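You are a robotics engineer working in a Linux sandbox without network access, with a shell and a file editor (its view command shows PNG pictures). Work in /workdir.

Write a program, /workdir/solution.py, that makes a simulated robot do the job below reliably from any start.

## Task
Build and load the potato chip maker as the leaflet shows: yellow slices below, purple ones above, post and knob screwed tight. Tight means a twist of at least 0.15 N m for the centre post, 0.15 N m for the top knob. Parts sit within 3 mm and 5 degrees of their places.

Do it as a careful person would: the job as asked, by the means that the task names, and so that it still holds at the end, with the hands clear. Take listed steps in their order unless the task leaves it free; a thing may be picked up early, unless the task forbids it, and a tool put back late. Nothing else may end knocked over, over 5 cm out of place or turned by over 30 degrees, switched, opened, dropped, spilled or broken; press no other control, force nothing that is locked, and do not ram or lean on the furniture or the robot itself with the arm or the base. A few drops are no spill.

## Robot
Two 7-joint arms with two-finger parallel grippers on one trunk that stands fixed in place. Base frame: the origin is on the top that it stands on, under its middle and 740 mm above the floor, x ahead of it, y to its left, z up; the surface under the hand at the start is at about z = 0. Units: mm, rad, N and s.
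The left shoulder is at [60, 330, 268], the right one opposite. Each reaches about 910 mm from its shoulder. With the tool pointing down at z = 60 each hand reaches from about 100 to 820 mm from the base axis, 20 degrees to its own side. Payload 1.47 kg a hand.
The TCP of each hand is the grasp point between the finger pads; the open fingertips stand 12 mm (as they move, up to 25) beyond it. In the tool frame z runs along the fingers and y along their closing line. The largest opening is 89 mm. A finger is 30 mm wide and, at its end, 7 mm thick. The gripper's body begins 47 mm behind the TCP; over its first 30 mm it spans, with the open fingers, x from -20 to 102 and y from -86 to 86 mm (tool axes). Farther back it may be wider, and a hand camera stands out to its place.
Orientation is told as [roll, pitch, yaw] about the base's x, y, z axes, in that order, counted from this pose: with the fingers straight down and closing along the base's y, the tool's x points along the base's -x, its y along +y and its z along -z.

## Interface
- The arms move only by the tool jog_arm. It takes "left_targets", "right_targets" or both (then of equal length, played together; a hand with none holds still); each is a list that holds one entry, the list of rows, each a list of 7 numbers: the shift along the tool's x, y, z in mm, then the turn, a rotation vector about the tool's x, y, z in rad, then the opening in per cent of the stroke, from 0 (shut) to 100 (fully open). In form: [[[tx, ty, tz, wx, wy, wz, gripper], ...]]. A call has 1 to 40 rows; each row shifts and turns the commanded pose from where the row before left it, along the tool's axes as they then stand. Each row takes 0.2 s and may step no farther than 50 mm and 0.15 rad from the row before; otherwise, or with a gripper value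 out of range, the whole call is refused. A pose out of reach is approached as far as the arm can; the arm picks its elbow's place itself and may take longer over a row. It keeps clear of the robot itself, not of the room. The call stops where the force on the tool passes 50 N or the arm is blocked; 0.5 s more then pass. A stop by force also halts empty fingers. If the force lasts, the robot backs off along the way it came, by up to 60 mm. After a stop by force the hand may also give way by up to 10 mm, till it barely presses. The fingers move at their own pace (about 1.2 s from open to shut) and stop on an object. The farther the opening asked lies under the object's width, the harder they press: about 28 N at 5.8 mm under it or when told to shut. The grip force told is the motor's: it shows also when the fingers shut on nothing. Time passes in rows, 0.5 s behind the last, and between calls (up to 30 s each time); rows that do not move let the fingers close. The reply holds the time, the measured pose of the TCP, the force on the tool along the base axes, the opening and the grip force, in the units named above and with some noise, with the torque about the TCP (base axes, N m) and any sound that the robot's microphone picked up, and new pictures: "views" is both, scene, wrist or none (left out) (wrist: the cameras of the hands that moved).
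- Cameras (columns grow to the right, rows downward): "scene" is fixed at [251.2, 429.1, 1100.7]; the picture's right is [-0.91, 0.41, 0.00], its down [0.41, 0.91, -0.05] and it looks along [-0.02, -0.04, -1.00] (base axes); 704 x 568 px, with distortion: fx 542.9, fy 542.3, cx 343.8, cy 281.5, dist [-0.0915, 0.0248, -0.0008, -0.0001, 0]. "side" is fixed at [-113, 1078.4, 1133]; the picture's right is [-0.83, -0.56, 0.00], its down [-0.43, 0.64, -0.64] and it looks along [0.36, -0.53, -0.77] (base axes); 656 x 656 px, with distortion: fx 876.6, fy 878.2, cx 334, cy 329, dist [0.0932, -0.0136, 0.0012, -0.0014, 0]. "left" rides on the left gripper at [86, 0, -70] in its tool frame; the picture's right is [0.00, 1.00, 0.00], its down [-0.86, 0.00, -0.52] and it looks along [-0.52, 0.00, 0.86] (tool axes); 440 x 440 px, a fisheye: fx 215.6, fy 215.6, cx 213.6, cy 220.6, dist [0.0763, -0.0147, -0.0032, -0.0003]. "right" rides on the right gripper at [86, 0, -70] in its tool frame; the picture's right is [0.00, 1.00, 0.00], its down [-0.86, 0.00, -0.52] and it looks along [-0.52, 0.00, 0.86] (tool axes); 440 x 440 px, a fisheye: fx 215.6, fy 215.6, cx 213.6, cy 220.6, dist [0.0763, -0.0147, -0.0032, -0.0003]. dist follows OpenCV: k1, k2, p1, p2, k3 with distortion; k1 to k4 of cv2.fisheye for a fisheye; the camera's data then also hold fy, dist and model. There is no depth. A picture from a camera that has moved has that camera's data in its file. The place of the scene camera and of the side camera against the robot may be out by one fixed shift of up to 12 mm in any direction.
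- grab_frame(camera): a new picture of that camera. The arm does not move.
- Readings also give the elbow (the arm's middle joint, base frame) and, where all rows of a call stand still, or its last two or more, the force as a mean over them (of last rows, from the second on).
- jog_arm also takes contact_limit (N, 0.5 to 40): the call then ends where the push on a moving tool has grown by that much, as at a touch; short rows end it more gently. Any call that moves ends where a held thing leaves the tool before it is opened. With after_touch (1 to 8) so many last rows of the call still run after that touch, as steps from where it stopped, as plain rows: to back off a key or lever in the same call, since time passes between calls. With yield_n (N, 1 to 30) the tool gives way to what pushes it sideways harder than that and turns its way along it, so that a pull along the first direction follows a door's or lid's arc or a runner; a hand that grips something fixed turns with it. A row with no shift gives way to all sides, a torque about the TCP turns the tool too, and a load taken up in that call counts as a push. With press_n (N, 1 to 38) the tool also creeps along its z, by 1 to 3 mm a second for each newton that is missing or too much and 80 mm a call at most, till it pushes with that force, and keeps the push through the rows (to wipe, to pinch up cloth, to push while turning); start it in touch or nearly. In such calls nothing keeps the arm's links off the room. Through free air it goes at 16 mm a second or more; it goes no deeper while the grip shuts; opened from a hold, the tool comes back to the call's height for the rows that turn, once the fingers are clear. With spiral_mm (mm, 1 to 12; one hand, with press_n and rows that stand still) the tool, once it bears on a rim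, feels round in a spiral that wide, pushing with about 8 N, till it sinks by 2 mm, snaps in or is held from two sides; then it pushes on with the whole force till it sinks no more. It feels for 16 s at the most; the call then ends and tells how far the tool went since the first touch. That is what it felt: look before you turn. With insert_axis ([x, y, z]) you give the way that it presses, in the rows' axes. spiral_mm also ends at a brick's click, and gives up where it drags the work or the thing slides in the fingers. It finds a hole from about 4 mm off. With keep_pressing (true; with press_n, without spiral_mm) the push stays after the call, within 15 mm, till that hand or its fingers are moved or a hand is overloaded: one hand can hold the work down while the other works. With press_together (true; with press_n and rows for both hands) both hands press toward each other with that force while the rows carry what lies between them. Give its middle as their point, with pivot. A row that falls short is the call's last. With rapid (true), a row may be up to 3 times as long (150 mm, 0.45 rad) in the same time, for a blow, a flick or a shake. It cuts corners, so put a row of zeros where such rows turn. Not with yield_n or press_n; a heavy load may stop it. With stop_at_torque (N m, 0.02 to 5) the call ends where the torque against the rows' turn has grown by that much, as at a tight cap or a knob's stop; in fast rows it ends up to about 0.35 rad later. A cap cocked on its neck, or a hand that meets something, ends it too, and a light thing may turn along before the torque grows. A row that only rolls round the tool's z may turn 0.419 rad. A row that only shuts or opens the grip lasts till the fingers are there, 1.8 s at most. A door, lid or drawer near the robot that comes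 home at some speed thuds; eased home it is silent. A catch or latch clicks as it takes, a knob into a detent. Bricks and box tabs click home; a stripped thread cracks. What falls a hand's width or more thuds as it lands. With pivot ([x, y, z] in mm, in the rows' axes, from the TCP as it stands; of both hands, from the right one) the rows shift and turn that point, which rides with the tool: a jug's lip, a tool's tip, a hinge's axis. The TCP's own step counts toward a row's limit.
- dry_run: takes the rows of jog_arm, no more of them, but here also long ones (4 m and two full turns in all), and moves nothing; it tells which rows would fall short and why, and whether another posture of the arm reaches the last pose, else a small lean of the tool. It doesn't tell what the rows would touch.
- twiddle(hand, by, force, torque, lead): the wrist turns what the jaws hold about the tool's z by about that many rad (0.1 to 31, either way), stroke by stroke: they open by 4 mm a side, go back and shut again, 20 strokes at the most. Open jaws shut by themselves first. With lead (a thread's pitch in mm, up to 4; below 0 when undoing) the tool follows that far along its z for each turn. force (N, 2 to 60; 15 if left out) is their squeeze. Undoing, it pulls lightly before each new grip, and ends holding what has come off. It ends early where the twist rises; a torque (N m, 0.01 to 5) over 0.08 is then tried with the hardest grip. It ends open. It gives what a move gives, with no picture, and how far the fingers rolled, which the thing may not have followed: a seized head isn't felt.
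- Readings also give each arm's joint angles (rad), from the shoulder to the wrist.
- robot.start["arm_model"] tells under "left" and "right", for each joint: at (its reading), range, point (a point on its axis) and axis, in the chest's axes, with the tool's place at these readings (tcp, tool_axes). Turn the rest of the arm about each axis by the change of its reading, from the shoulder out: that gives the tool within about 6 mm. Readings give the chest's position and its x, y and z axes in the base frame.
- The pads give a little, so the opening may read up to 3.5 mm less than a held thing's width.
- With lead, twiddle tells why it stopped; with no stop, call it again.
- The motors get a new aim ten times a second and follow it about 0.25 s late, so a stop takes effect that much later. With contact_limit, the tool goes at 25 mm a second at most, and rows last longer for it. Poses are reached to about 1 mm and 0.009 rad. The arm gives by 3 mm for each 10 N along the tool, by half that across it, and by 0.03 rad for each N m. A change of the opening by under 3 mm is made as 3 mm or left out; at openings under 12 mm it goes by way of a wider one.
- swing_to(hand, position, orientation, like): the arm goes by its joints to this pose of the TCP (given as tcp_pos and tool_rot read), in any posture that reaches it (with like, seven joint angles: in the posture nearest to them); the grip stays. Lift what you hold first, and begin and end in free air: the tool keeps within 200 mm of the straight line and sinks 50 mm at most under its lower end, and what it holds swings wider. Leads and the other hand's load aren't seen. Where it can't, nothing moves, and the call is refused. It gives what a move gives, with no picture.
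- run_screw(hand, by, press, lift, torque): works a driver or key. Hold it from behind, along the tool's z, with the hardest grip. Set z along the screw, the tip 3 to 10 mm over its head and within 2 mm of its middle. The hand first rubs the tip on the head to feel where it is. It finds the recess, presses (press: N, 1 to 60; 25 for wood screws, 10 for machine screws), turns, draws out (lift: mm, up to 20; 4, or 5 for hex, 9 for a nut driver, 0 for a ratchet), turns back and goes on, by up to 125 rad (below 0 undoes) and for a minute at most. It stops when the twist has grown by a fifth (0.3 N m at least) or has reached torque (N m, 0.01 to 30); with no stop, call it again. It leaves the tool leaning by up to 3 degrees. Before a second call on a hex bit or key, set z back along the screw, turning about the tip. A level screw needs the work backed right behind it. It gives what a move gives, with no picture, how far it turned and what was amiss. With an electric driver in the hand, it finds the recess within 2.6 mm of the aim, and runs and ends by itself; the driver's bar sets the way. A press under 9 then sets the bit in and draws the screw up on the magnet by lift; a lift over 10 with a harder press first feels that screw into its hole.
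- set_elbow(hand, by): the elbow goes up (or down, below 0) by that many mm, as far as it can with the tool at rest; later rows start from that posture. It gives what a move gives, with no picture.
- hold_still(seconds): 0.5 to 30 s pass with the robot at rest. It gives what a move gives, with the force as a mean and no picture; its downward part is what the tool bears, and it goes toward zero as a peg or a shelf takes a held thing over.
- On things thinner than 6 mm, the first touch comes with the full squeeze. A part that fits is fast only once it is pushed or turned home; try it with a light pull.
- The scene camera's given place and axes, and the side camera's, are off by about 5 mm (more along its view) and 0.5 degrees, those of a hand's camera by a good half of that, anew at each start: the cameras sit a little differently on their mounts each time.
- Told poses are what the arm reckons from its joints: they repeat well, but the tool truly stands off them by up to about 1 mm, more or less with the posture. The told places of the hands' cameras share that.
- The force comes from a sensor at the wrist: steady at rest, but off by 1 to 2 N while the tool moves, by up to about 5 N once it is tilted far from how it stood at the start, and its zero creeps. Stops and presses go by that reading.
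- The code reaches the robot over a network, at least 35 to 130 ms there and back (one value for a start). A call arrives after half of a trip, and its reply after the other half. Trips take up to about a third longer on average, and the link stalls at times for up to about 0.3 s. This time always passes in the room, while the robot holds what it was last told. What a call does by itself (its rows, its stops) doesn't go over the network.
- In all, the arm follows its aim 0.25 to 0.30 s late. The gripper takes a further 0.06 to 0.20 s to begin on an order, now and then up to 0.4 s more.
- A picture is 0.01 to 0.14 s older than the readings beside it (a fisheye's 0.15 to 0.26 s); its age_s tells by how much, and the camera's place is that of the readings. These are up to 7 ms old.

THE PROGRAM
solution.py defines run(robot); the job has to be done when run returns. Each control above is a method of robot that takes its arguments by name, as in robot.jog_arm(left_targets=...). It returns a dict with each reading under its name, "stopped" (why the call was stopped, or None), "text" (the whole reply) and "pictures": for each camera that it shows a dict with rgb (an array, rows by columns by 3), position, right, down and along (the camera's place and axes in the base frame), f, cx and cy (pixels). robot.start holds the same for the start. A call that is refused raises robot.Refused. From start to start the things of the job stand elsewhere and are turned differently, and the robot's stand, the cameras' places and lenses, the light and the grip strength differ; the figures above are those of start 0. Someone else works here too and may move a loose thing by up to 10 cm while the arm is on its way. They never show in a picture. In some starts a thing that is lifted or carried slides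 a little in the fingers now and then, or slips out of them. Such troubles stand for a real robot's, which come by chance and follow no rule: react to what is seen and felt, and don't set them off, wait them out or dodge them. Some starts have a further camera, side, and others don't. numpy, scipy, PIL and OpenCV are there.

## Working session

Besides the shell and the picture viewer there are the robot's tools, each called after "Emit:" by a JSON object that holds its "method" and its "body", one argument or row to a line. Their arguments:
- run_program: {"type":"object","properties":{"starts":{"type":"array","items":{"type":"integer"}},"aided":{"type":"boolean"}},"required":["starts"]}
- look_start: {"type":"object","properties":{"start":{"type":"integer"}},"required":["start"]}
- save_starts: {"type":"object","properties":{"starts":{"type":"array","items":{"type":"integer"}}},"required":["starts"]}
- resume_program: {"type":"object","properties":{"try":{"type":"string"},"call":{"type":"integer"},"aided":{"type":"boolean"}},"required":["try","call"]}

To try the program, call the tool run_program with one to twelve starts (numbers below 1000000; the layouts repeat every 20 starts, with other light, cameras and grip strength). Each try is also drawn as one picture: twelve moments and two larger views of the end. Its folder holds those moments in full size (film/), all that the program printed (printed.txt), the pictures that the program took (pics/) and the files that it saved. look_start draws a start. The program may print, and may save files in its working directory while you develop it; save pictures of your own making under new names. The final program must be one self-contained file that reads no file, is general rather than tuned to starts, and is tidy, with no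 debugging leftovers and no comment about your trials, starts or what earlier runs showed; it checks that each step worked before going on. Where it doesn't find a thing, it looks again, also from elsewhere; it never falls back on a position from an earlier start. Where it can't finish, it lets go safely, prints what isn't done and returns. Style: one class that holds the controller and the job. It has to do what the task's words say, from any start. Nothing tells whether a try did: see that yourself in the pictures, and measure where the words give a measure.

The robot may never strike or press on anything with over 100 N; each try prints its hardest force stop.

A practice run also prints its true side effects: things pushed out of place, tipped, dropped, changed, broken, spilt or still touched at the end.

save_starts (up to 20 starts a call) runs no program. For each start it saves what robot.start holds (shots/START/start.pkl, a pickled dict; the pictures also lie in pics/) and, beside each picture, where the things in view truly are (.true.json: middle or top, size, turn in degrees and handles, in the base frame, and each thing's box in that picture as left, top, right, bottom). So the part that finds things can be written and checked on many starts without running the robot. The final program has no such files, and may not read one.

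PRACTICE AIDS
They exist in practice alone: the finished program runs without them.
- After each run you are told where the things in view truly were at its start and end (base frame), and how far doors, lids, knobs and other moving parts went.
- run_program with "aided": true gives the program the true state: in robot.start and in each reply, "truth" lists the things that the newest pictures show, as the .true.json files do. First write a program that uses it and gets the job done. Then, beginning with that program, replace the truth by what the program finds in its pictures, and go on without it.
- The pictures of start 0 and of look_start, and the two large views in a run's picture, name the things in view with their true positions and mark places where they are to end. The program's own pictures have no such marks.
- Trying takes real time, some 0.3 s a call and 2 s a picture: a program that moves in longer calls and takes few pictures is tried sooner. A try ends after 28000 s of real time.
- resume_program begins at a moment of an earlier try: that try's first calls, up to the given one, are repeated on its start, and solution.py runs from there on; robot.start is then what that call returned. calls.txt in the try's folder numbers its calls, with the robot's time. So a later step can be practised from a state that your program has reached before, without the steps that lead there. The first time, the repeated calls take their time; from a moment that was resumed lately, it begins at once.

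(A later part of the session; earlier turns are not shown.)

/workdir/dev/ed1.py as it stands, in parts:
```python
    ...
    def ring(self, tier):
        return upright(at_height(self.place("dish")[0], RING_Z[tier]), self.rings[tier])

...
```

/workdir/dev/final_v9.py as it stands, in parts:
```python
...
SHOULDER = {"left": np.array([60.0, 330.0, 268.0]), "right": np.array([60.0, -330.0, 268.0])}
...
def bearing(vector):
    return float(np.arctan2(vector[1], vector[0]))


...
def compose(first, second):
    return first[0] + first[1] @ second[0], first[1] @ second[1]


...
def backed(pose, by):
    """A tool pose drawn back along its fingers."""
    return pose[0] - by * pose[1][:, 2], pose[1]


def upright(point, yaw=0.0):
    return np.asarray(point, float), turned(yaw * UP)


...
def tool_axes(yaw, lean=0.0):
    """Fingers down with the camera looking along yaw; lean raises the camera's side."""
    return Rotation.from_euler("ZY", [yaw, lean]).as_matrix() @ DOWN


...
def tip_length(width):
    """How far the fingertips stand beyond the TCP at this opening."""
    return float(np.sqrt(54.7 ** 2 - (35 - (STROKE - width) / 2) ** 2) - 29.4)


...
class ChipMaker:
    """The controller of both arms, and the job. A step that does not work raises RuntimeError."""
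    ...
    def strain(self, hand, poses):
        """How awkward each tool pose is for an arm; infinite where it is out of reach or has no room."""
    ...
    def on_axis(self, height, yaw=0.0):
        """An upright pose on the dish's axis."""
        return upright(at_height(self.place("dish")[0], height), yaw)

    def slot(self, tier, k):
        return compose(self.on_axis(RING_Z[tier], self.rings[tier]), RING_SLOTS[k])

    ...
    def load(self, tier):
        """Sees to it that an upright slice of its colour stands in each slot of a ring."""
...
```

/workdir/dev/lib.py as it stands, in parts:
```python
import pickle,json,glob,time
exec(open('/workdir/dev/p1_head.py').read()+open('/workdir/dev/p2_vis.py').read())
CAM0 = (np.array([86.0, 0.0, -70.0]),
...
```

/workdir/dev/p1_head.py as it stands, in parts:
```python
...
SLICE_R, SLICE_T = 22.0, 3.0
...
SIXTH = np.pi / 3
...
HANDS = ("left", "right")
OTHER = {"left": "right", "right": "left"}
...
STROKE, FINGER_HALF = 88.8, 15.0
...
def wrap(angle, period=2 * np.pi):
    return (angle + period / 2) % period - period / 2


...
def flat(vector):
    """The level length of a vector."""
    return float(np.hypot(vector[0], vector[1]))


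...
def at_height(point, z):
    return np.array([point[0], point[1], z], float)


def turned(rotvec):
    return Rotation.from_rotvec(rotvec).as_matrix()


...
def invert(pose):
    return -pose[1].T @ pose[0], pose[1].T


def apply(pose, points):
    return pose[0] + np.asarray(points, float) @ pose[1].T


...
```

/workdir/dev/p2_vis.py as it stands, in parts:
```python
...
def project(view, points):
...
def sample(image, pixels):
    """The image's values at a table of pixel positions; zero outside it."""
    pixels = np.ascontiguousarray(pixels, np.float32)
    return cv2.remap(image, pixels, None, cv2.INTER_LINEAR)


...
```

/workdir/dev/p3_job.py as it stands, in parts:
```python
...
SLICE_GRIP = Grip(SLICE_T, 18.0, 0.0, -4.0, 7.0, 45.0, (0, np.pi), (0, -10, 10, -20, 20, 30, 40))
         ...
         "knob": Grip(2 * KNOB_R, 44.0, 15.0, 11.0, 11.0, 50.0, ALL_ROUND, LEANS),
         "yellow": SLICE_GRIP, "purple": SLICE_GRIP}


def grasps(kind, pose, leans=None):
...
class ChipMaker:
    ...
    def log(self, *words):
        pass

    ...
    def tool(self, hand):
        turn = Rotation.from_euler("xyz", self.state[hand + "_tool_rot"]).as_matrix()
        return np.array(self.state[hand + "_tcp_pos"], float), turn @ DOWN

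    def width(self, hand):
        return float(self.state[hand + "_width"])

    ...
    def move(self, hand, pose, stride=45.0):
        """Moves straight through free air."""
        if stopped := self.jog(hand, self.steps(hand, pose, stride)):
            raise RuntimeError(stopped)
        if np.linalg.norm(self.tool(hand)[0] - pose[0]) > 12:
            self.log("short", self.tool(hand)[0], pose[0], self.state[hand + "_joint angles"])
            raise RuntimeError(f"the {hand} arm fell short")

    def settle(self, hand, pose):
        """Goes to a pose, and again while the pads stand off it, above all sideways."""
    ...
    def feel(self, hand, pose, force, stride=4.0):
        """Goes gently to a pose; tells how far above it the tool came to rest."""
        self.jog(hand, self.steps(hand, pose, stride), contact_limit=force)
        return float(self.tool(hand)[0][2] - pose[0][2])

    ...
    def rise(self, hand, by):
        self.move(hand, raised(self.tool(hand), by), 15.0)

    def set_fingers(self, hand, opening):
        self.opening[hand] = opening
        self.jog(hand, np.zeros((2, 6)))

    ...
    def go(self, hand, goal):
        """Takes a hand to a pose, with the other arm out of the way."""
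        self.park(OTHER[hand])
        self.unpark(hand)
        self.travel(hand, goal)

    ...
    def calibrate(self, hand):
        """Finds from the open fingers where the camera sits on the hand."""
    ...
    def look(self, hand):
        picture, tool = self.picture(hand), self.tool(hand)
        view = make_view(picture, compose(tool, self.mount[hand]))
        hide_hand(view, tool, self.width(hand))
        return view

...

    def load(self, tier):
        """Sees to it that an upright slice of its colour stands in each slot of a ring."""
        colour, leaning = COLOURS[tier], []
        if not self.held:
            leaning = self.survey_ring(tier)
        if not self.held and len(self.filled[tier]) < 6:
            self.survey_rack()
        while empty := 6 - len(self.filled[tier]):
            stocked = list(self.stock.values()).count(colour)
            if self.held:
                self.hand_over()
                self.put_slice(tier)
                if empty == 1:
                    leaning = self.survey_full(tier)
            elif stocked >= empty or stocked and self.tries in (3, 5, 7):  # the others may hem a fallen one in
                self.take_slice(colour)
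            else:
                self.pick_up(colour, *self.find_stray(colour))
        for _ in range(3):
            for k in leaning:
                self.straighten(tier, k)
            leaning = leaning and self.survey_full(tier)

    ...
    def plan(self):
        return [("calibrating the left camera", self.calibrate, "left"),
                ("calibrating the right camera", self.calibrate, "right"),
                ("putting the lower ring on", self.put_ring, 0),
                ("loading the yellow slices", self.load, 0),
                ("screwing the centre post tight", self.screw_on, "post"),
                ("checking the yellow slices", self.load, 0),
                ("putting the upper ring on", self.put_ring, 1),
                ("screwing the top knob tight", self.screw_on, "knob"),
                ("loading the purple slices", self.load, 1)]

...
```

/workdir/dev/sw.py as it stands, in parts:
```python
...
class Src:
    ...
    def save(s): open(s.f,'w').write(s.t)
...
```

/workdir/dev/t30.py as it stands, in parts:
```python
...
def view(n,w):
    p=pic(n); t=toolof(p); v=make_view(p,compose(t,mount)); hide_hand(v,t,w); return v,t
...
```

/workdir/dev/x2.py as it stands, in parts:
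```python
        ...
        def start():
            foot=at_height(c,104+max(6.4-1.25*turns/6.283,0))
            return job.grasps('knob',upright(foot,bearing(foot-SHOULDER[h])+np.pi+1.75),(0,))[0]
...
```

```bash
cd /workdir && cat dev/mk.sh; echo ----; cat dev/p4_dev.py; echo ----; cat dev/final.py; echo ----; sed -n 722,732p solution.py; sed -n 766,779p solution.py; sed -n 1216,1233p solution.py; grep -n "RING_SLOTS =" -A3 solution.py; sed -n 343,364p solution.py; sed -n 395,404p solution.py; sed -n 556,566p solution.py
```

```text
#!/bin/sh
cd /workdir/dev; cat p1_head.py p2_vis.py p3_job.py p4_dev.py $1 > ../solution.py; python3 -m py_compile ../solution.py
----


# ---- development wrapper (not part of the final program)
import pickle, time, traceback, json
class Spy:
    def __init__(s, robot):
        s.r = robot; s.start = robot.start; s.Refused = robot.Refused; s.n = 0; s.f = open('log.txt', 'w', buffering=1); s.t = 0; s.npic = 0; s.watch = None; s.tr = {}
    def __getattr__(s, name):
        def call(**k):
            s.n += 1
            try: d = getattr(s.r, name)(**k)
            except s.Refused as e:
                print(f'[{s.n}] REFUSED', name, e, file=s.f); raise
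            s.t = d.get('time', s.t)
            extra = {a: b for a, b in d.items() if not a.startswith(('left', 'right', 'chest', 'stopped ', 'stops so', 'head')) and a not in ('text', 'pictures', 'time', 'truth', 'taken') and b}
            if extra: print(f'[{s.n} {s.t}]   {name}', str(extra).replace('''; the commanded pose now lies on the row's line, as far along as the tool got''', '')[:300], file=s.f)
            if d.get('pictures'):
                e = dict(d); e['pictures'] = {c: dict(p, rgb=cv2.imencode('.png', p['rgb'])[1]) for c, p in d['pictures'].items()}
                pickle.dump(e, open(f'c{s.n:03d}.pkl', 'wb'))
                for t in d.get('truth') or []:
                    key = (t['name'], tuple(t['centre']), t.get('yaw'))
                    if False:
                        s.tr[key] = 1; print('      truth', t['name'], t['centre'], t.get('yaw'), t.get('tilt'), file=s.f)
            if s.watch: s.watch(s, name, k, d)
            return d
        return call
def run(robot):
    spy = Spy(robot); np.set_printoptions(suppress=True, precision=2, linewidth=250)
    def log(self, *w):
        if str(w[0]) in ('STEP','slice down'): pickle.dump({k: v for k, v in self.__dict__.items() if k not in ('robot', 'state') and not callable(v)}, open(f's{spy.n:03d}.pkl', 'wb'))
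        print(f'[{spy.n} {spy.t}]', *[round(x, 2) if isinstance(x, float) else x for x in w], file=spy.f)
    ChipMaker.log = log
    job = ChipMaker(spy)
    if 'dev_hook' in globals(): dev_hook(job)
    try: job.run()
    except Exception: traceback.print_exc(file=spy.f); print('CRASH', traceback.format_exc()[-300:])
    print('cpu', round(time.process_time()), file=spy.f)
----
# builds the final solution.py: no log lines, no wrapper
import re,py_compile
t=''.join(open('/workdir/dev/'+f).read() for f in ('p1_head.py','p2_vis.py','p3_job.py'))
t=t.replace('    def log(self, *words):\n        pass\n\n','')
t=''.join(l for l in t.splitlines(True) if not l.strip().startswith('self.log('))
t=re.sub(r'\n+(# -{60,} \w)',r'\n\n\n\1',t)
assert 'self.log' not in t and max(map(len,t.splitlines()))<=120
open('/workdir/solution.py','w').write(t); py_compile.compile('/workdir/solution.py',doraise=True); print(len(t.splitlines()),'lines')
----
def grasps(kind, pose, leans=None):
    """The tool poses in which the fingers hold a thing by its top."""
    grip, found = GRIPS[kind], []
    for lean in np.radians(leans or grip.leans):
        beyond = min(grip.beyond, (grip.room - FINGER_HALF * abs(np.sin(lean))) / np.cos(lean))
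        for turn in grip.turns:
            axes = tool_axes(turn, lean)
            found.append(compose(pose, (grip.at * UP + (beyond - tip_length(grip.width)) * axes[:, 2], axes)))
    return found


def blocks_top(kind, hold):
    """Whether fingers or camera leave the other hand no room at the top of a part with this pose on the tool."""
    sideways = kind in THREAD and hold[1][2, 2] > -0.6
    return sideways and apply(invert(hold), [PADS, CAMERA])[:, 2].max() > 22


def in_the_way(tool, opening, points):
    """How many of some points the gripper would meet on its way to a pose."""
    x, y, z = apply(invert(tool), points).T
    behind, aside = tip_length(opening) - z, np.abs(y) - opening / 2
    thickness = np.interp(behind, [12, 14, 34, 60], [8, 16, 20, 62])
    fingers = (np.abs(x) < FINGER_HALF + 1) & (behind > 0) & (aside > -3) & (aside < thickness)
    return np.count_nonzero(fingers | (z < -45) & (np.abs(x - 41) < 66) & (np.abs(y) < 90))

    def standing(self):
        """The bodies of the slices in their slots, and of the post and knob where they are known to stand."""
        things = [(colour, compose(self.place("rack"), RACK_SLOTS[k])) for k, colour in self.stock.items()]
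        things += [(COLOURS[tier], self.slot(tier, k)) for tier in (0, 1) for k in self.filled[tier]]
        things += [(kind, self.on_axis(SEAT_Z[kind])) for kind in self.gaps]
        things += [(kind, self.known[kind]) for kind in THREAD if kind in self.known and kind not in self.lost]
        return [apply(pose, body) for kind, pose in things for body in SOLIDS[kind][1]]

    def clutter(self):
        """Points on all that is known to stand on the worktop."""
        points = self.standing() + [apply(self.on_axis(0), circle(DISH_RIM * UP, DISH_R - 1, 200)[0])]
        if "rack" in self.known:
            points.append(apply(self.known["rack"], sheet(*RACK_HALF, RACK_H)))
        for tier in range(len(self.rings)):
            points += [apply(self.slot(tier, k), sheet(26, 5, SLOT_H - PLATE_H - SLICE_R)) for k in range(6)]
            points += [apply(self.on_axis(RING_Z[tier]), circle(UP, radius, 150)[0]) for radius in range(76, 15, -6)]
        return np.vstack(points)

314:RING_SLOTS = [upright(SLOT_AT * heading(k * SIXTH) + (PLATE_H + SLICE_R) * UP, k * SIXTH) for k in range(6)]
315-
316-
317-def placed(outline, pose):
def slit_outline(eye, top):
    """The dark mouth of an empty slot, if the eye looks into it."""
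    sides = (1, -1) if abs(eye[1]) < 0.45 * (eye[2] - top) else ()
    return [(*line([17 * side, 1.9 * side, top], [-17 * side, 1.9 * side, top], 12), "dark") for side in sides]


def spokes_outline(eye, filled=(), colour=None):
    """What shows how a ring is turned: its drain holes, its empty slots and its slices."""
    curves = []
    for k, slot in enumerate(RING_SLOTS):
        drain = circle(DRAIN_AT * heading((k + 0.5) * SIXTH) + PLATE_H * UP, DRAIN_R, 14)
        curves.append(part_of(drain, facing(drain, eye) > -0.15))
        curves += placed(slotted_outline(colour) if k in filled else partial(slit_outline, top=-12.5), slot)(eye)
    return curves


def ring_outline(eye, filled=(), colour=None, hub=True):
    rim = circle([0, 0, PLATE_H], RING_R, 150)
    curves = [part_of(rim, facing(rim, eye) < 0.15),
              part_of((rim[0] - PLATE_H * UP, rim[1]), facing(rim, eye) >= 0.15)]
    return curves + [(*circle([0, 0, HUB_H], HUB_R, 40), None)] * hub + spokes_outline(eye, filled, colour)

def slotted_outline(colour):
    """The part of a slice that stands out of its slot."""
    def outline(eye):
        rim = silhouette(SLICE_BODY, eye, 2.5)
        return [part_of(rim, rim[0][:, 2] > -6, colour)]

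    return outline


# ---------------------------------------------------------------- fitting
def fit_ring(view, pose, spread, hub=True, **slices):
    """Fits a ring that is about at a pose, however it has turned on its axis."""
    whole, spokes = partial(ring_outline, hub=hub, **slices), partial(spokes_outline, **slices)
    pose = fit([view], whole, pose, spread, (8, 5, 3, 2)).pose
    turns = [fit([view], spokes, spun(pose, turn), [0, 0, 0, 0, 0, 0.05], (3, 2))
             for turn in wrap(np.arange(15) * SIXTH / 15, SIXTH)]
    if best(turns).match > turns[0].match + 0.12:
        pose = best(turns).pose
    return fit([view], whole, pose, spread, (3, 2, 2))
```

```bash
cd /workdir && cat > dev/t50.py <<'E'
import pickle, json, sys, numpy as np, importlib.util
spec=importlib.util.spec_from_file_location('s','/workdir/dev/final_v9.py'); S=importlib.util.module_from_spec(spec); spec.loader.exec_module(S)
from types import SimpleNamespace
np.set_printoptions(suppress=True, precision=1, linewidth=200)
def side(slot, lean, tip=(27,-2.5)):
    axes=S.tool_axes(np.pi, lean)
    return S.compose(slot,(np.array([tip[0],0,tip[1]])-S.tip_length(3)*axes[:,2],axes))
print(S.tool_axes(np.pi,-0.4))
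for n in range(20):
    st=pickle.load(open(f'shots/{n}/start.pkl','rb')); T=json.load(open(f'shots/{n}/pics/000_scene.true.json'))['things']
    for c in ('side','right','left'):
        try: T+=json.load(open(f'shots/{n}/pics/000_{c}.true.json'))['things']
        except Exception: pass
    dish=[t for t in T if 'dish' in t['name']][0]['centre']
    job=S.ChipMaker(SimpleNamespace(start=st)); job.known['dish']=S.upright([dish[0],dish[1],0])
    job.rings=[S.bearing(job.on_axis(0)[0]-S.SHOULDER['left'])+S.SIXTH/2]
    out=[]
    for k in range(6):
        g=side(job.slot(0,k),-np.radians(25)); c=[job.strain(h,[g,S.backed(g,60)]).max()-6*np.radians(25) for h in S.HANDS]
        out.append('%4.1f/%4.1f'%tuple(c))
    print(n,dish[:2],'  '.join(out))
E
python3 dev/t50.py
```

```text
[[ 0.9 -0.  -0.4]
 [-0.  -1.   0. ]
 [-0.4  0.  -0.9]]
0 [322.0, 311.0]  0.0/ inf   0.1/ inf   inf/ inf   inf/ inf   0.1/ 1.1   0.0/ 1.1
1 [347.0, 353.0]  0.0/ inf   0.1/ inf   inf/ inf   inf/ inf   0.1/ 0.9   0.0/ inf
2 [326.0, -33.0]  0.4/ 0.1   0.2/ 0.0   0.6/ 0.2   0.6/ 0.3   2.2/ inf   0.4/ 0.3
3 [284.0, 331.0]  0.0/ inf   0.1/ inf   inf/ inf   inf/ inf   0.1/ 1.8   0.0/ 1.3
4 [342.0, 1.0]  0.1/ 0.1   0.1/ 0.4   0.6/ 0.5   0.6/ 0.6   1.6/ inf   0.1/ 0.3
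5 [281.0, 147.0]  0.0/ 0.1   0.1/ inf   inf/ inf   inf/ inf   0.1/ inf   0.0/ 0.4
6 [289.0, -122.0]  inf/ 0.1   0.2/ 0.0   0.6/ 0.0   0.6/ 0.1   inf/ inf   inf/ 0.6
7 [338.0, -75.0]  inf/ 0.1   0.2/ 0.0   0.6/ 0.0   0.6/ 0.2   2.8/ inf   inf/ 0.3
8 [330.0, -1.0]  0.0/ 0.1   0.1/ 0.3   0.6/ 0.6   0.6/ 0.7   1.7/ inf   0.0/ 0.3
9 [357.0, 194.0]  0.0/ inf   0.1/ inf   inf/ inf   inf/ 2.6   0.1/ inf   0.0/ 0.3
10 [288.0, 358.0]  0.0/ inf   0.1/ inf   inf/ inf   inf/ inf   0.1/ 1.6   0.0/ inf
11 [340.0, 137.0]  0.0/ 0.8   0.1/ inf   inf/ inf   inf/ 2.3   0.1/ inf   0.0/ 0.4
12 [328.0, 284.0]  0.0/ inf   0.1/ inf   inf/ inf   inf/ inf   0.1/ inf   0.0/ 0.4
13 [332.0, 117.0]  0.0/ 0.3   0.1/ inf   inf/ 2.8   inf/ 2.2   0.1/ inf   0.0/ 0.4
14 [328.0, 3.0]  0.0/ 0.1   0.1/ 0.3   0.6/ 0.6   0.6/ 0.8   1.6/ inf   0.0/ 0.3
15 [348.0, 321.0]  0.0/ inf   0.1/ inf   inf/ inf   inf/ inf   0.1/ 1.0   0.0/ inf
16 [286.0, 307.0]  0.0/ inf   0.1/ inf   inf/ inf   inf/ inf   0.1/ inf   0.0/ 0.5
17 [362.0, -145.0]  inf/ 0.1   0.2/ 0.0   0.6/ 0.1   0.6/ 0.2   inf/ inf   inf/ 0.2
18 [343.0, 99.0]  0.0/ 0.2   0.1/ inf   1.1/ 2.3   1.1/ 1.9   0.1/ inf   0.0/ 0.3
19 [324.0, 249.0]  0.0/ inf   0.1/ inf   inf/ inf   inf/ inf   0.1/ inf   0.0/ 0.3
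```

```bash
cd /workdir && for s in 975 973 977 970; do echo $s $(grep swing_to runs/124_start$s/calls.txt | awk '{if ($1-p>60) printf "%s->%s ", p, $1; p=$1}'); done; cat dev/h_line.py | head -30; grep -n "self.log" dev/p3_job.py | wc -l
```

```text
975 247->318 386->514
973 198->271 370->479
977 186->269 329->430
970 178->250 299->418


def dev_hook(job):
    spy = job.robot
    def summary(tag):
        seen = {}
        for camera in [c for c in ('scene', 'side', 'left', 'right') if c in spy.start['pictures']]:
            for t in spy.r.grab_frame(camera=camera)['truth']: seen[t['name'][:6], round(t['centre'][0] / 8), round(t['centre'][1] / 8), t['centre'][2]] = t
        T = list(seen.values())
        print(tag, 'yellow', [t['tilt'] for t in T if 'yellow' in t['name']], [(t['name'][-4:], *map(int, t['centre']), int(t['yaw'])) for t in T if t['name'][-4:] in ('dish', 'knob', 'ring', 'post') and t['centre'][2] > 15])
    screw_on, reset, plan = job.screw_on, job.reset_upper_ring, job.plan
    def screw(kind):
        global MOST_SKEW
        MOST_SKEW = 0.0 if kind == 'knob' and not job.tries else 0.08
        screw_on(kind); summary(kind)
    def again():
        print('skew', round(np.degrees(job.skew()), 1)); reset(); summary('reset')
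    job.screw_on, job.reset_upper_ring = screw, again
    screw.__name__ = 'screw_on'
    job.plan = lambda: plan()[:8]
30
```

```bash
cd /workdir && python3 - <<'E'
p='dev/p2_vis.py'; t=open(p).read()
open('dev/p2_v9.bak','w').write(t)
t=t.rstrip('\n')+'''


def covered_lean(view, slot):
    """How far a yellow slice stands aside at its slot's mouth, and how far it leans, seen from beside the ring."""
    arc = np.radians(np.arange(-15, 81, 5))
    rim = SLICE_R * np.stack([np.cos(arc), 0 * arc, np.sin(arc)], 1)
    asides, leans = np.meshgrid(np.arange(-6, 6.1, 0.25), np.radians(np.arange(-12, 12.1, 0.5)))
    points = rim + np.multiply.outer(asides[..., None] + leans[..., None] * (rim[:, 2] + 9), [0, 1, 0])
    at = {y: sample(view.tints["yellow"], project(view, apply(slot, points + [0, y, 0]))) for y in (0, -3.5, 3.5)}
    score = (at[0] - np.maximum(at[-3.5], at[3.5])).mean(2)
    strong = score > 0.8 * score.max()
    return (float(asides[strong].mean()), float(leans[strong].mean())) if score.max() > 0.03 else (0.0, 0.0)
'''
open(p,'w').write(t)
p='dev/p3_job.py'; t=open(p).read()
t=t.replace('''    def load(self, tier):
''','''    def straighten_covered(self, k):
        """Looks in under the upper ring at a yellow slice, where a hand gets to it, and pinches it if it leans."""
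        grasp = compose(self.slot(0, k), SIDE_GRASP)
        hands = [hand for hand in HANDS if np.isfinite(self.strain(hand, [grasp, backed(grasp, 60)])).all()]
        if not hands or self.tries > 2:
            return
        hand = min(hands, key=lambda one: one in self.parked)
        self.opening[hand] = 30.0
        self.go(hand, backed(grasp, 60))
        for _ in range(3):
            aside, lean = covered_lean(self.look(hand), self.slot(0, k))
            self.log('covered', k, hand, aside, np.degrees(lean))
            if abs(lean) < 0.07:
                return
            pinch = compose(self.slot(0, k), compose(upright([0, aside - np.sign(lean), 0]), SIDE_GRASP))
            self.opening[hand] = SLICE_GRIP.opening
            self.settle(hand, backed(pinch, 25))
            if self.feel(hand, pinch, 3) < 3:
                self.settle(hand, pinch)
                self.set_fingers(hand, 0.0)
                self.set_fingers(hand, SLICE_GRIP.opening)
            self.move(hand, backed(grasp, 60), 15.0)

    def load(self, tier):
''')
t=t.replace('''         "yellow": SLICE_GRIP, "purple": SLICE_GRIP}
''','''         "yellow": SLICE_GRIP, "purple": SLICE_GRIP}
SIDE_GRASP = backed((np.array([27.0, 0.0, -2.5]), tool_axes(np.pi, -0.43)), tip_length(SLICE_T))  # under the upper ring
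''')
t=t.replace('''                ("loading the purple slices", self.load, 1)]''','''                *[(f"checking yellow slice {k + 1} again", self.straighten_covered, k) for k in range(6)],
                ("loading the purple slices", self.load, 1)]''')
open(p,'w').write(t)
E
cat > dev/h_cov.py <<'E'


def truth_all(spy):
    seen = {}
    for camera in ('scene', 'side', 'left', 'right'):
        try: T = spy.r.grab_frame(camera=camera)['truth']
        except Exception: continue
        for t in T: seen[t['name'][:6], round(t['centre'][0] / 8), round(t['centre'][1] / 8), t['centre'][2]] = t
    return list(seen.values())


def dev_hook(job):
    spy = job.robot
    def summary(tag):
        T = truth_all(spy); d = [t for t in T if 'dish' in t['name']][0]
        Y = sorted((round(wrap(bearing(np.subtract(t['centre'], d['centre'])) - job.rings[0] + 0.5 - np.pi) / SIXTH + 2.52) % 6, t['tilt']) for t in T if 'yellow' in t['name']) if job.rings else 0
        print(tag, Y, [(t['name'][-4:], *map(int, t['centre']), int(t['yaw'])) for t in T if t['name'][-4:] in ('dish', 'ring') and t['centre'][2] > 15])
        return T
    def setup():
        hand = min(HANDS, key=lambda h: job.tool(h)[0][2])
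        job.parked = {OTHER[hand]}
        T = summary('begin')
        job.known['dish'] = upright(at_height([t for t in T if 'dish' in t['name']][0]['centre'], 0))
        job.rings = [np.radians(t['yaw']) for t in sorted((t for t in T if 'ring' in t['name']), key=lambda t: t['centre'][2])]
        job.gaps = {'post': 0, 'knob': 0}; job.filled[0] = set(range(6))
        job.rise(hand, 60); job.set_fingers(hand, STROKE)
        job.calibrate('left'); job.calibrate('right')
        summary('ready')
    job.plan = lambda: [('setup', setup)] + [(f'c{k}', job.straighten_covered, k) for k in range(6)] + [('end', summary, 'end')]
E
sed -i 's/^        job.rise(hand, 60); job.set_fingers(hand, STROKE)/        job.rise(hand, 60); job.set_fingers(hand, STROKE); job.set_fingers(OTHER[hand], STROKE)/' dev/h_cov.py
sh dev/mk.sh h_cov.py; grep -n "def attempt" -A8 dev/p3_job.py
```

```text
1031:    def attempt(self, step, *arguments):
1032-        """Tries a step until it works or keeps failing without progress; tells whether it worked."""
1033-        self.failures.clear()
1034-        while True:
1035-            self.log("STEP", step.__name__, *arguments)
1036-            try:
1037-                step(*arguments)
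1038-                return True
1039-            except (RuntimeError, self.robot.Refused) as trouble:
```

Emit:
{"method": "resume_program", "body": {
  "try": "124_start975",
  "call": 513,
  "aided": true
}}

```text
start 975: the program ran to its end; ended at 863 s after 20 calls; force stops 0; side effects: none; picture: runs/125_start975/film.png
truly, at the start (base frame, mm): drip dish middle [348.0, 321.0, 21.0], turned -76.0 degrees; slotted ring middle [248.0, -60.0, 13.0], turned -92.0 degrees; yellow potato slice middle [235.0, 613.0, 28.0], turned -97.0 degrees; yellow potato slice middle [278.0, 607.0, 28.0], turned -97.0 degrees; yellow potato slice middle [322.0, 602.0, 28.0], turned -97.0 degrees; yellow potato slice middle [366.0, 597.0, 28.0], turned -97.0 degrees; yellow potato slice middle [409.0, 592.0, 28.0], turned -97.0 degrees; yellow potato slice middle [453.0, 587.0, 28.0], turned -97.0 degrees; slotted ring middle [402.0, 25.0, 13.0], turned -92.0 degrees; purple potato slice middle [244.0, 692.0, 28.0], turned -97.0 degrees; purple potato slice middle [288.0, 687.0, 28.0], turned -97.0 degrees; purple potato slice middle [331.0, 682.0, 28.0], turned -97.0 degrees; purple potato slice middle [375.0, 676.0, 28.0], turned -97.0 degrees; purple potato slice middle [419.0, 671.0, 28.0], turned -97.0 degrees; purple potato slice middle [462.0, 666.0, 28.0], turned -97.0 degrees; centre post middle [412.0, -106.0, 49.0], turned 88.0 degrees
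truly, at the end (base frame, mm): drip dish middle [345.0, 322.0, 21.0], turned -76.0 degrees; slotted ring middle [344.0, 322.0, 19.0], turned -31.0 degrees; yellow potato slice middle [387.0, 296.0, 35.0], turned 148.0 degrees; yellow potato slice middle [387.0, 348.0, 35.0], turned -153.0 degrees; yellow potato slice middle [343.0, 270.0, 35.0], turned 89.0 degrees; yellow potato slice middle [348.0, 370.0, 35.0], turned -90.0 degrees; yellow potato slice middle [302.0, 298.0, 35.0], turned -152.0 degrees; yellow potato slice middle [300.0, 349.0, 35.0], turned 149.0 degrees; slotted ring middle [345.0, 322.0, 95.0], turned -31.0 degrees; purple potato slice middle [244.0, 692.0, 28.0], turned -97.0 degrees; purple potato slice middle [288.0, 687.0, 28.0], turned -97.0 degrees; purple potato slice middle [332.0, 682.0, 28.0], turned -97.0 degrees; purple potato slice middle [375.0, 676.0, 28.0], turned -97.0 degrees; purple potato slice middle [419.0, 671.0, 28.0], turned -97.0 degrees; purple potato slice middle [463.0, 666.0, 28.0], turned -97.0 degrees; centre post middle [345.0, 322.0, 72.0], turned 137.0 degrees
begin 0 [('dish', 345, 322, 21, -76), ('ring', 344, 322, 19, -31), ('ring', 345, 322, 95, -31)]
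ready [(0, 8), (2, 12), (3, 6), (4, 8)] [('dish', 345, 322, 21, -76), ('ring', 344, 322, 19, -31), ('ring', 345, 322, 95, -31)]
Not done: c0, c1, c2, c3, c4, c5, end.
CRASH ~~~~~~^^^^^^^^^^^^^^^^^^^^^^^^^^^^^^^^^^^^^^^
cv2.error: OpenCV(4.12.0) /io/opencv/modules/imgproc/src/imgwarp.cpp:1821: error: (-215:Assertion failed) ((map1.type() == CV_32FC2 || map1.type() == CV_16SC2) && map2.empty()) || (map1.type() == CV_32FC1 && map2.type() == CV_32FC1) in function 'remap'
```

```bash
cd /workdir && sed -n 213,218p solution.py && python3 - <<'E'
p='dev/p2_vis.py'; t=open(p).read()
t=t.replace('''    asides, leans = np.meshgrid(np.arange(-6, 6.1, 0.25), np.radians(np.arange(-12, 12.1, 0.5)))
    points = rim + np.multiply.outer(asides[..., None] + leans[..., None] * (rim[:, 2] + 9), [0, 1, 0])
''','''    stances = np.array(list(itertools.product(np.arange(-6, 6.1, 0.25), np.radians(np.arange(-14, 14.1, 0.5)))))
    points = rim + np.multiply.outer(stances @ [np.ones(len(rim)), rim[:, 2] + 9], [0, 1, 0])
''').replace('''    score = (at[0] - np.maximum(at[-3.5], at[3.5])).mean(2)
    strong = score > 0.8 * score.max()
    return (float(asides[strong].mean()), float(leans[strong].mean())) if score.max() > 0.03 else (0.0, 0.0)
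''','''    score = (at[0] - np.maximum(at[-3.5], at[3.5])).mean(1)
    return stances[score > 0.8 * score.max()].mean(0) if score.max() > 0.03 else np.zeros(2)
''')
open(p,'w').write(t)
E
sh dev/mk.sh h_cov.py
```

```text
    """The image's values at a table of pixel positions; zero outside it."""
    pixels = np.ascontiguousarray(pixels, np.float32)
    return cv2.remap(image, pixels, None, cv2.INTER_LINEAR)


def in_sight(view, points):
```

Emit:
{"method": "resume_program", "body": {
  "try": "124_start975",
  "call": 513,
  "aided": true
}}

```text
start 975: the program ran to its end; ended at 925 s after 71 calls; force stops 0; side effects: none; picture: runs/126_start975/film.png
truly, at the start (base frame, mm): drip dish middle [348.0, 321.0, 21.0], turned -76.0 degrees; slotted ring middle [248.0, -60.0, 13.0], turned -92.0 degrees; yellow potato slice middle [235.0, 613.0, 28.0], turned -97.0 degrees; yellow potato slice middle [278.0, 607.0, 28.0], turned -97.0 degrees; yellow potato slice middle [322.0, 602.0, 28.0], turned -97.0 degrees; yellow potato slice middle [366.0, 597.0, 28.0], turned -97.0 degrees; yellow potato slice middle [409.0, 592.0, 28.0], turned -97.0 degrees; yellow potato slice middle [453.0, 587.0, 28.0], turned -97.0 degrees; slotted ring middle [402.0, 25.0, 13.0], turned -92.0 degrees; purple potato slice middle [244.0, 692.0, 28.0], turned -97.0 degrees; purple potato slice middle [288.0, 687.0, 28.0], turned -97.0 degrees; purple potato slice middle [331.0, 682.0, 28.0], turned -97.0 degrees; purple potato slice middle [375.0, 676.0, 28.0], turned -97.0 degrees; purple potato slice middle [419.0, 671.0, 28.0], turned -97.0 degrees; purple potato slice middle [462.0, 666.0, 28.0], turned -97.0 degrees; centre post middle [412.0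, -106.0, 49.0], turned 88.0 degrees
truly, at the end (base frame, mm): drip dish middle [345.0, 322.0, 21.0], turned -76.0 degrees; slotted ring middle [344.0, 322.0, 19.0], turned -31.0 degrees; yellow potato slice middle [387.0, 296.0, 35.0], turned 148.0 degrees; yellow potato slice middle [389.0, 345.0, 35.0], turned -151.0 degrees; yellow potato slice middle [343.0, 270.0, 35.0], turned 89.0 degrees; yellow potato slice middle [345.0, 370.0, 35.0], turned -91.0 degrees; yellow potato slice middle [302.0, 298.0, 35.0], turned -152.0 degrees; yellow potato slice middle [300.0, 349.0, 35.0], turned 149.0 degrees; slotted ring middle [345.0, 322.0, 95.0], turned -31.0 degrees; purple potato slice middle [244.0, 692.0, 28.0], turned -97.0 degrees; purple potato slice middle [288.0, 687.0, 28.0], turned -97.0 degrees; purple potato slice middle [332.0, 682.0, 28.0], turned -97.0 degrees; purple potato slice middle [375.0, 676.0, 28.0], turned -97.0 degrees; purple potato slice middle [419.0, 671.0, 28.0], turned -97.0 degrees; purple potato slice middle [463.0, 666.0, 28.0], turned -97.0 degrees; centre post middle [345.0, 322.0, 72.0], turned 137.0 degrees
begin 0 [('dish', 345, 322, 21, -76), ('ring', 344, 322, 19, -31), ('ring', 345, 322, 95, -31)]
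ready [(0, 8), (2, 12), (3, 6), (4, 8)] [('dish', 345, 322, 21, -76), ('ring', 344, 322, 19, -31), ('ring', 345, 322, 95, -31)]
end [(0, 8), (1, 8), (2, 8), (3, 6), (4, 8), (5, 113)] [('dish', 345, 322, 21, -76), ('ring', 344, 322, 19, -31), ('ring', 345, 322, 95, -31)]
```

```bash
cd /workdir && cat runs/126_start975/log.txt | cut -c1-200 | grep -v STEP; python3 - <<'E'
from PIL import Image, ImageDraw
import glob
fs=sorted(glob.glob('runs/126_start975/pics/*_left.png')); print([f[-12:-9] for f in fs])
import pickle,cv2
fs=sorted(glob.glob('runs/126_start975/c*.pkl'))[2:]
im=Image.new('RGB',(3*440,2*440))
for i,f in enumerate(fs[:6]):
    d=pickle.load(open(f,'rb')); p=list(d['pictures'].values())[0]; a=cv2.imdecode(p['rgb'],1)
    q=Image.fromarray(a[90:310,104:324] if i>0 else a).resize((440,440),Image.BICUBIC); ImageDraw.Draw(q).text((5,5),f[-8:],fill=(255,255,0)); im.paste(q,(i%3*440,i//3*440))
im.save('/tmp/c.png')
E
```

```text
[4 850.1] calibrate left 1.0
[5 851.1] calibrate right 0.97
[8 856.0] covered 0 left -1.22 1.99
[12 860.8] covered 1 left 0.18 7.93
[20 871.0] covered 1 left -1.14 -0.32
[24 876.7] covered 2 left 1.15 -8.94
[33 888.4] covered 2 left 0.77 -4.49
[43 900.4] covered 2 left 0.76 -8.49
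[55 916.6] covered 5 left -2.18 1.54
cpu 1
['573', '578', '582', '586', '590', '598', '602', '611', '622', '634', '637']
```

View /tmp/c.png

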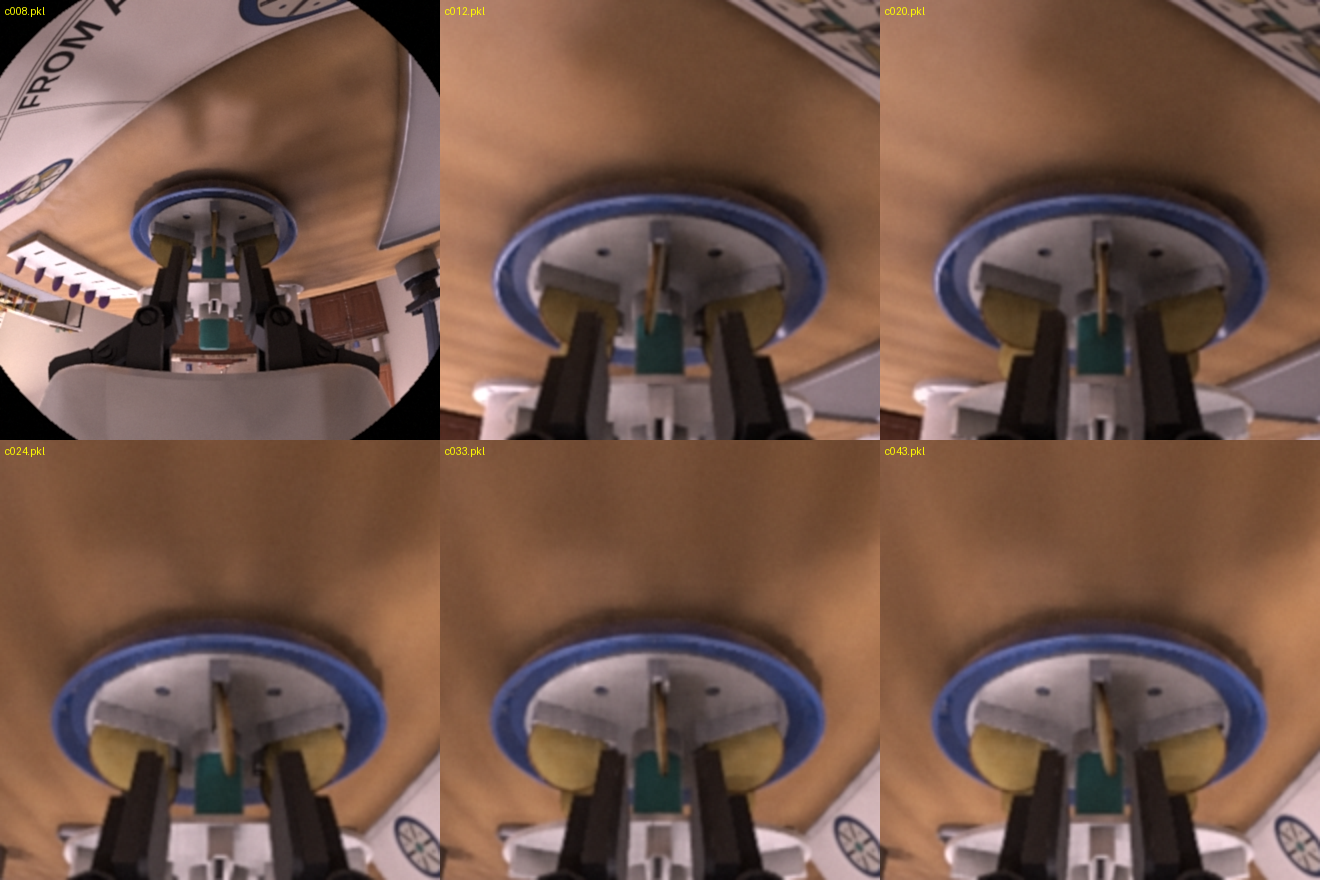

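```bash
cd /workdir && cat > dev/h_cov2.py <<'E'
E
cat dev/h_cov.py > dev/h_cov2.py; cat >> dev/h_cov2.py <<'E'
    def trial(k):
        hand = 'left'; slot = job.slot(0, k); grasp = compose(slot, SIDE_GRASP)
        job.opening[hand] = 30.0
        job.go(hand, backed(grasp, 60))
        def see():
            a, l = covered_lean(job.look(hand), slot); return a, l
        def pinch(aside, tilt=0.0):
            mouth = compose(slot, (np.array([0, aside, -9.0]), turned([-tilt, 0, 0])))
            pose = compose(mouth, compose(upright([0, 0, 9.0]), SIDE_GRASP))
            job.opening[hand] = 18.0
            job.settle(hand, backed(pose, 25)); left = job.feel(hand, pose, 3); job.settle(hand, pose)
            f0 = np.array(job.state[hand + '_contact_force'])
            job.set_fingers(hand, 0.0)
            f = (np.array(job.state[hand + '_contact_force']) - f0) @ slot[1]; w = job.width(hand)
            here = compose(invert(slot), compose(job.tool(hand), invert(SIDE_GRASP)))
            job.set_fingers(hand, 18.0)
            job.move(hand, backed(grasp, 60), 15.0)
            return f'left {left:.1f} y {here[0][1]:.2f} rot {np.degrees(Rotation.from_matrix(here[1]).as_rotvec())} F {f} w {w}'
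        a, l = see(); print(k, 'first', round(a, 2), round(np.degrees(l), 1))
        middle = a - np.sign(l) * (abs(l) > 0.07)
        for side in (1, -1, 1, -1):
            pinch(middle + side, side * 0.14); a, l = see()
            middle = a - np.sign(l) * (abs(l) > 0.07)
            info = pinch(middle); a2, l2 = see()
            print(f' tipped {a:.2f} {np.degrees(l):.1f} | aim {middle:.2f} {info} -> {a2:.2f} {np.degrees(l2):.1f}')
    job.plan = lambda: [('setup', setup)] + [(f'c{k}', trial, k) for k in (2, 1, 0, 5)] + [('end', summary, 'end')]
E
sh dev/mk.sh h_cov2.py
```

```text
(no output)
```

Emit:
{"method": "resume_program", "body": {
  "try": "124_start975",
  "call": 513,
  "aided": true
}}

```text
start 975: the program ran to its end; ended at 1258 s after 349 calls; force stops 0; side effects: none; picture: runs/127_start975/film.png
truly, at the start (base frame, mm): drip dish middle [348.0, 321.0, 21.0], turned -76.0 degrees; slotted ring middle [248.0, -60.0, 13.0], turned -92.0 degrees; yellow potato slice middle [235.0, 613.0, 28.0], turned -97.0 degrees; yellow potato slice middle [278.0, 607.0, 28.0], turned -97.0 degrees; yellow potato slice middle [322.0, 602.0, 28.0], turned -97.0 degrees; yellow potato slice middle [366.0, 597.0, 28.0], turned -97.0 degrees; yellow potato slice middle [409.0, 592.0, 28.0], turned -97.0 degrees; yellow potato slice middle [453.0, 587.0, 28.0], turned -97.0 degrees; slotted ring middle [402.0, 25.0, 13.0], turned -92.0 degrees; purple potato slice middle [244.0, 692.0, 28.0], turned -97.0 degrees; purple potato slice middle [288.0, 687.0, 28.0], turned -97.0 degrees; purple potato slice middle [331.0, 682.0, 28.0], turned -97.0 degrees; purple potato slice middle [375.0, 676.0, 28.0], turned -97.0 degrees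; purple potato slice middle [419.0, 671.0, 28.0], turned -97.0 degrees; purple potato slice middle [462.0, 666.0, 28.0], turned -97.0 degrees; centre post middle [412.0, -106.0, 49.0], turned 88.0 degrees
truly, at the end (base frame, mm): drip dish middle [345.0, 322.0, 21.0], turned -76.0 degrees; slotted ring middle [345.0, 322.0, 19.0], turned -32.0 degrees; yellow potato slice middle [388.0, 295.0, 35.0], turned 149.0 degrees; yellow potato slice middle [389.0, 347.0, 35.0], turned -152.0 degrees; yellow potato slice middle [344.0, 270.0, 35.0], turned 89.0 degrees; yellow potato slice middle [346.0, 371.0, 35.0], turned -90.0 degrees; yellow potato slice middle [302.0, 298.0, 35.0], turned -152.0 degrees; yellow potato slice middle [301.0, 349.0, 35.0], turned 149.0 degrees; slotted ring middle [345.0, 322.0, 95.0], turned -32.0 degrees; purple potato slice middle [244.0, 692.0, 28.0], turned -97.0 degrees; purple potato slice middle [288.0, 687.0, 28.0], turned -97.0 degrees; purple potato slice middle [332.0, 682.0, 28.0], turned -97.0 degrees; purple potato slice middle [375.0, 676.0, 28.0], turned -97.0 degrees; purple potato slice middle [419.0, 671.0, 28.0], turned -97.0 degrees; purple potato slice middle [463.0, 666.0, 28.0], turned -97.0 degrees; centre post middle [345.0, 322.0, 72.0], turned 137.0 degrees
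begin 0 [('dish', 345, 322, 21, -76), ('ring', 344, 322, 19, -31), ('ring', 345, 322, 95, -31)]
ready [(0, 8), (2, 12), (3, 6), (4, 8)] [('dish', 345, 322, 21, -76), ('ring', 344, 322, 19, -31), ('ring', 345, 322, 95, -31)]
2 first 0.47 -7.7
 tipped 0.47 9.9 | aim -0.53 left 0.4 y -0.17 rot [-0.26  0.29 -0.15] F [ 0.1  0.2 -0.2] w 2.3 -> -0.83 2.7
 tipped 0.17 -7.8 | aim 1.17 left -0.1 y 1.01 rot [-0.1   0.06  0.12] F [-0.1 -0.1  0. ] w 2.3 -> 0.54 2.2
 tipped 0.48 9.7 | aim -0.52 left 0.4 y -0.88 rot [ 0.37 -0.46  0.02] F [-0.01  0.3   0.  ] w 2.3 -> -0.28 0.0
 tipped 0.47 -8.9 | aim 1.47 left 0.6 y 1.45 rot [-0.1   0.06  0.06] F [-0.08 -0.9   0.  ] w 2.3 -> -0.58 3.5
1 first 0.19 7.2
 tipped -0.75 9.7 | aim -1.75 left 0.1 y -1.52 rot [-0.26 -0.23 -0.2 ] F [-0.1  -0.17  0.1 ] w 2.3 -> -1.44 0.1
 tipped -0.69 -9.0 | aim 0.31 left -0.3 y 0.09 rot [-0.    0.06  0.31] F [-0.11 -0.4  -0.1 ] w 2.3 -> -0.38 -1.0
 tipped 0.34 7.1 | aim -0.66 left 0.1 y -0.63 rot [-0.1  -0.46 -0.04] F [-0.04  0.14  0.1 ] w 2.3 -> -1.47 1.9
 tipped -1.25 -7.6 | aim -0.25 left -0.6 y -0.26 rot [-0.57  0.17 -0.17] F [-0.09  0.05  0.1 ] w 2.3 -> -0.53 1.6
0 first -0.82 1.1
 tipped -1.07 9.2 | aim -2.07 left -0.4 y -2.40 rot [-0.1   0.   -0.27] F [-0.14  0.03 -0.1 ] w 2.3 -> -1.91 1.2
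 tipped -2.24 -7.5 | aim -1.24 left 0.0 y -1.97 rot [ 0.    0.06 -0.32] F [ 0.19 -0.12  0.1 ] w 2.3 -> -3.00 2.6
 tipped -0.09 7.1 | aim -1.09 left -0.1 y -1.41 rot [ 0.52 -0.11 -0.15] F [-0.05  0.09 -0.1 ] w 2.3 -> -1.40 -8.5
 tipped -1.70 -7.8 | aim -0.70 left 0.2 y -0.62 rot [ 0.   -0.17  0.08] F [0. 0. 0.] w 2.3 -> -1.76 1.6
5 first -1.47 0.1
 tipped -0.76 7.6 | aim -1.76 left 0.0 y -2.09 rot [ 0.1  -0.06  0.22] F [ 0.  -0.1  0.1] w 2.3 -> -1.23 -0.6
 tipped -2.96 -5.4 | aim -1.96 left 0.1 y -2.06 rot [-0.   -0.   -0.19] F [-0.1 -0.  -0.2] w 2.3 -> -1.75 0.8
 tipped -0.17 7.1 | aim -1.17 left -0.6 y -1.17 rot [-0.47  0.29  0.2 ] F [-0.   0.1 -0.1] w 2.3 -> -2.11 1.8
 tipped -2.97 -5.2 | aim -1.97 left -0.6 y -1.37 rot [0.05 0.06 0.01] F [0.1 0.2 0.4] w 2.3 -> -1.60 1.6
end [(0, 8), (1, 8), (2, 8), (3, 7), (4, 8), (5, 113)] [('dish', 345, 322, 21, -76), ('ring', 345, 322, 19, -32), ('ring', 345, 322, 95, -32)]
```

```bash
cd /workdir && python3 - <<'E'
p='dev/p2_vis.py'; t=open(p).read()
t=t.replace('rim[:, 2] + 9], [0, 1, 0])','rim[:, 2] - 6], [0, 1, 0])').replace('np.arange(-6, 6.1, 0.25)','np.arange(-7, 7.1, 0.25)')
t=t.replace('''"""How far a yellow slice stands aside at its slot's mouth, and how far it leans, seen from beside the ring."""''','''"""How far a yellow slice stands aside in its slot and how far it leans, seen edge-on from beside the ring."""''')
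open(p,'w').write(t)
p='dev/p3_job.py'; t=open(p).read()
t=t.replace('upright([0, aside - np.sign(lean), 0])','upright([0, aside - 2.6 * np.sign(lean), 0])')
open(p,'w').write(t)
E
cat > dev/h_stage.py <<'E'


def dev_hook(job):
    spy = job.robot
    def summary(tag):
        seen = {}
        for camera in [c for c in ('scene', 'side', 'left', 'right') if c in spy.start['pictures']]:
            for t in spy.r.grab_frame(camera=camera)['truth']: seen[t['name'][:6], round(t['centre'][0] / 8), round(t['centre'][1] / 8), t['centre'][2]] = t
        T = list(seen.values()); Y = {}
        for t in T:
            if 'yellow' in t['name']:
                Y[min(range(6), key=lambda k: flat(job.slot(0, k)[0] - t['centre']))] = t['tilt']
        rings = [t['yaw'] for t in sorted((t for t in T if 'ring' in t['name'] and t['centre'][2] > 15), key=lambda t: t['centre'][2])]
        print(tag, ' '.join(str(Y.get(k, '-')) for k in range(6)), 'skew %d' % wrap(rings[1] - rings[0], 60) if len(rings) == 2 else '')
    put_ring, slip_on, screw_on, run, log = job.put_ring, job.slip_on, job.screw_on, job.run, job.log
    def ring(tier):
        if tier and not job.tries: summary('before')
        put_ring(tier)
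    def slip(tier, yaws, depth):
        kind = job.held.kind; yaw = slip_on(tier, yaws, depth)
        if tier: summary(kind + ' on')
        return yaw
    def screw(kind):
        screw_on(kind)
        if kind == 'knob': summary('tight')
    def whole():
        run(); summary('end'); print('seen', *leans)
    leans = []
    def note(*w):
        log(*w)
        if w[0] == 'covered': leans.append(f'{w[1]}{w[2][0]}:{w[4]:.0f}')
    job.put_ring, job.slip_on, job.screw_on, job.run, job.log = ring, slip, screw, whole, note
E
sh dev/mk.sh h_stage.py
```

```text
(no output)
```

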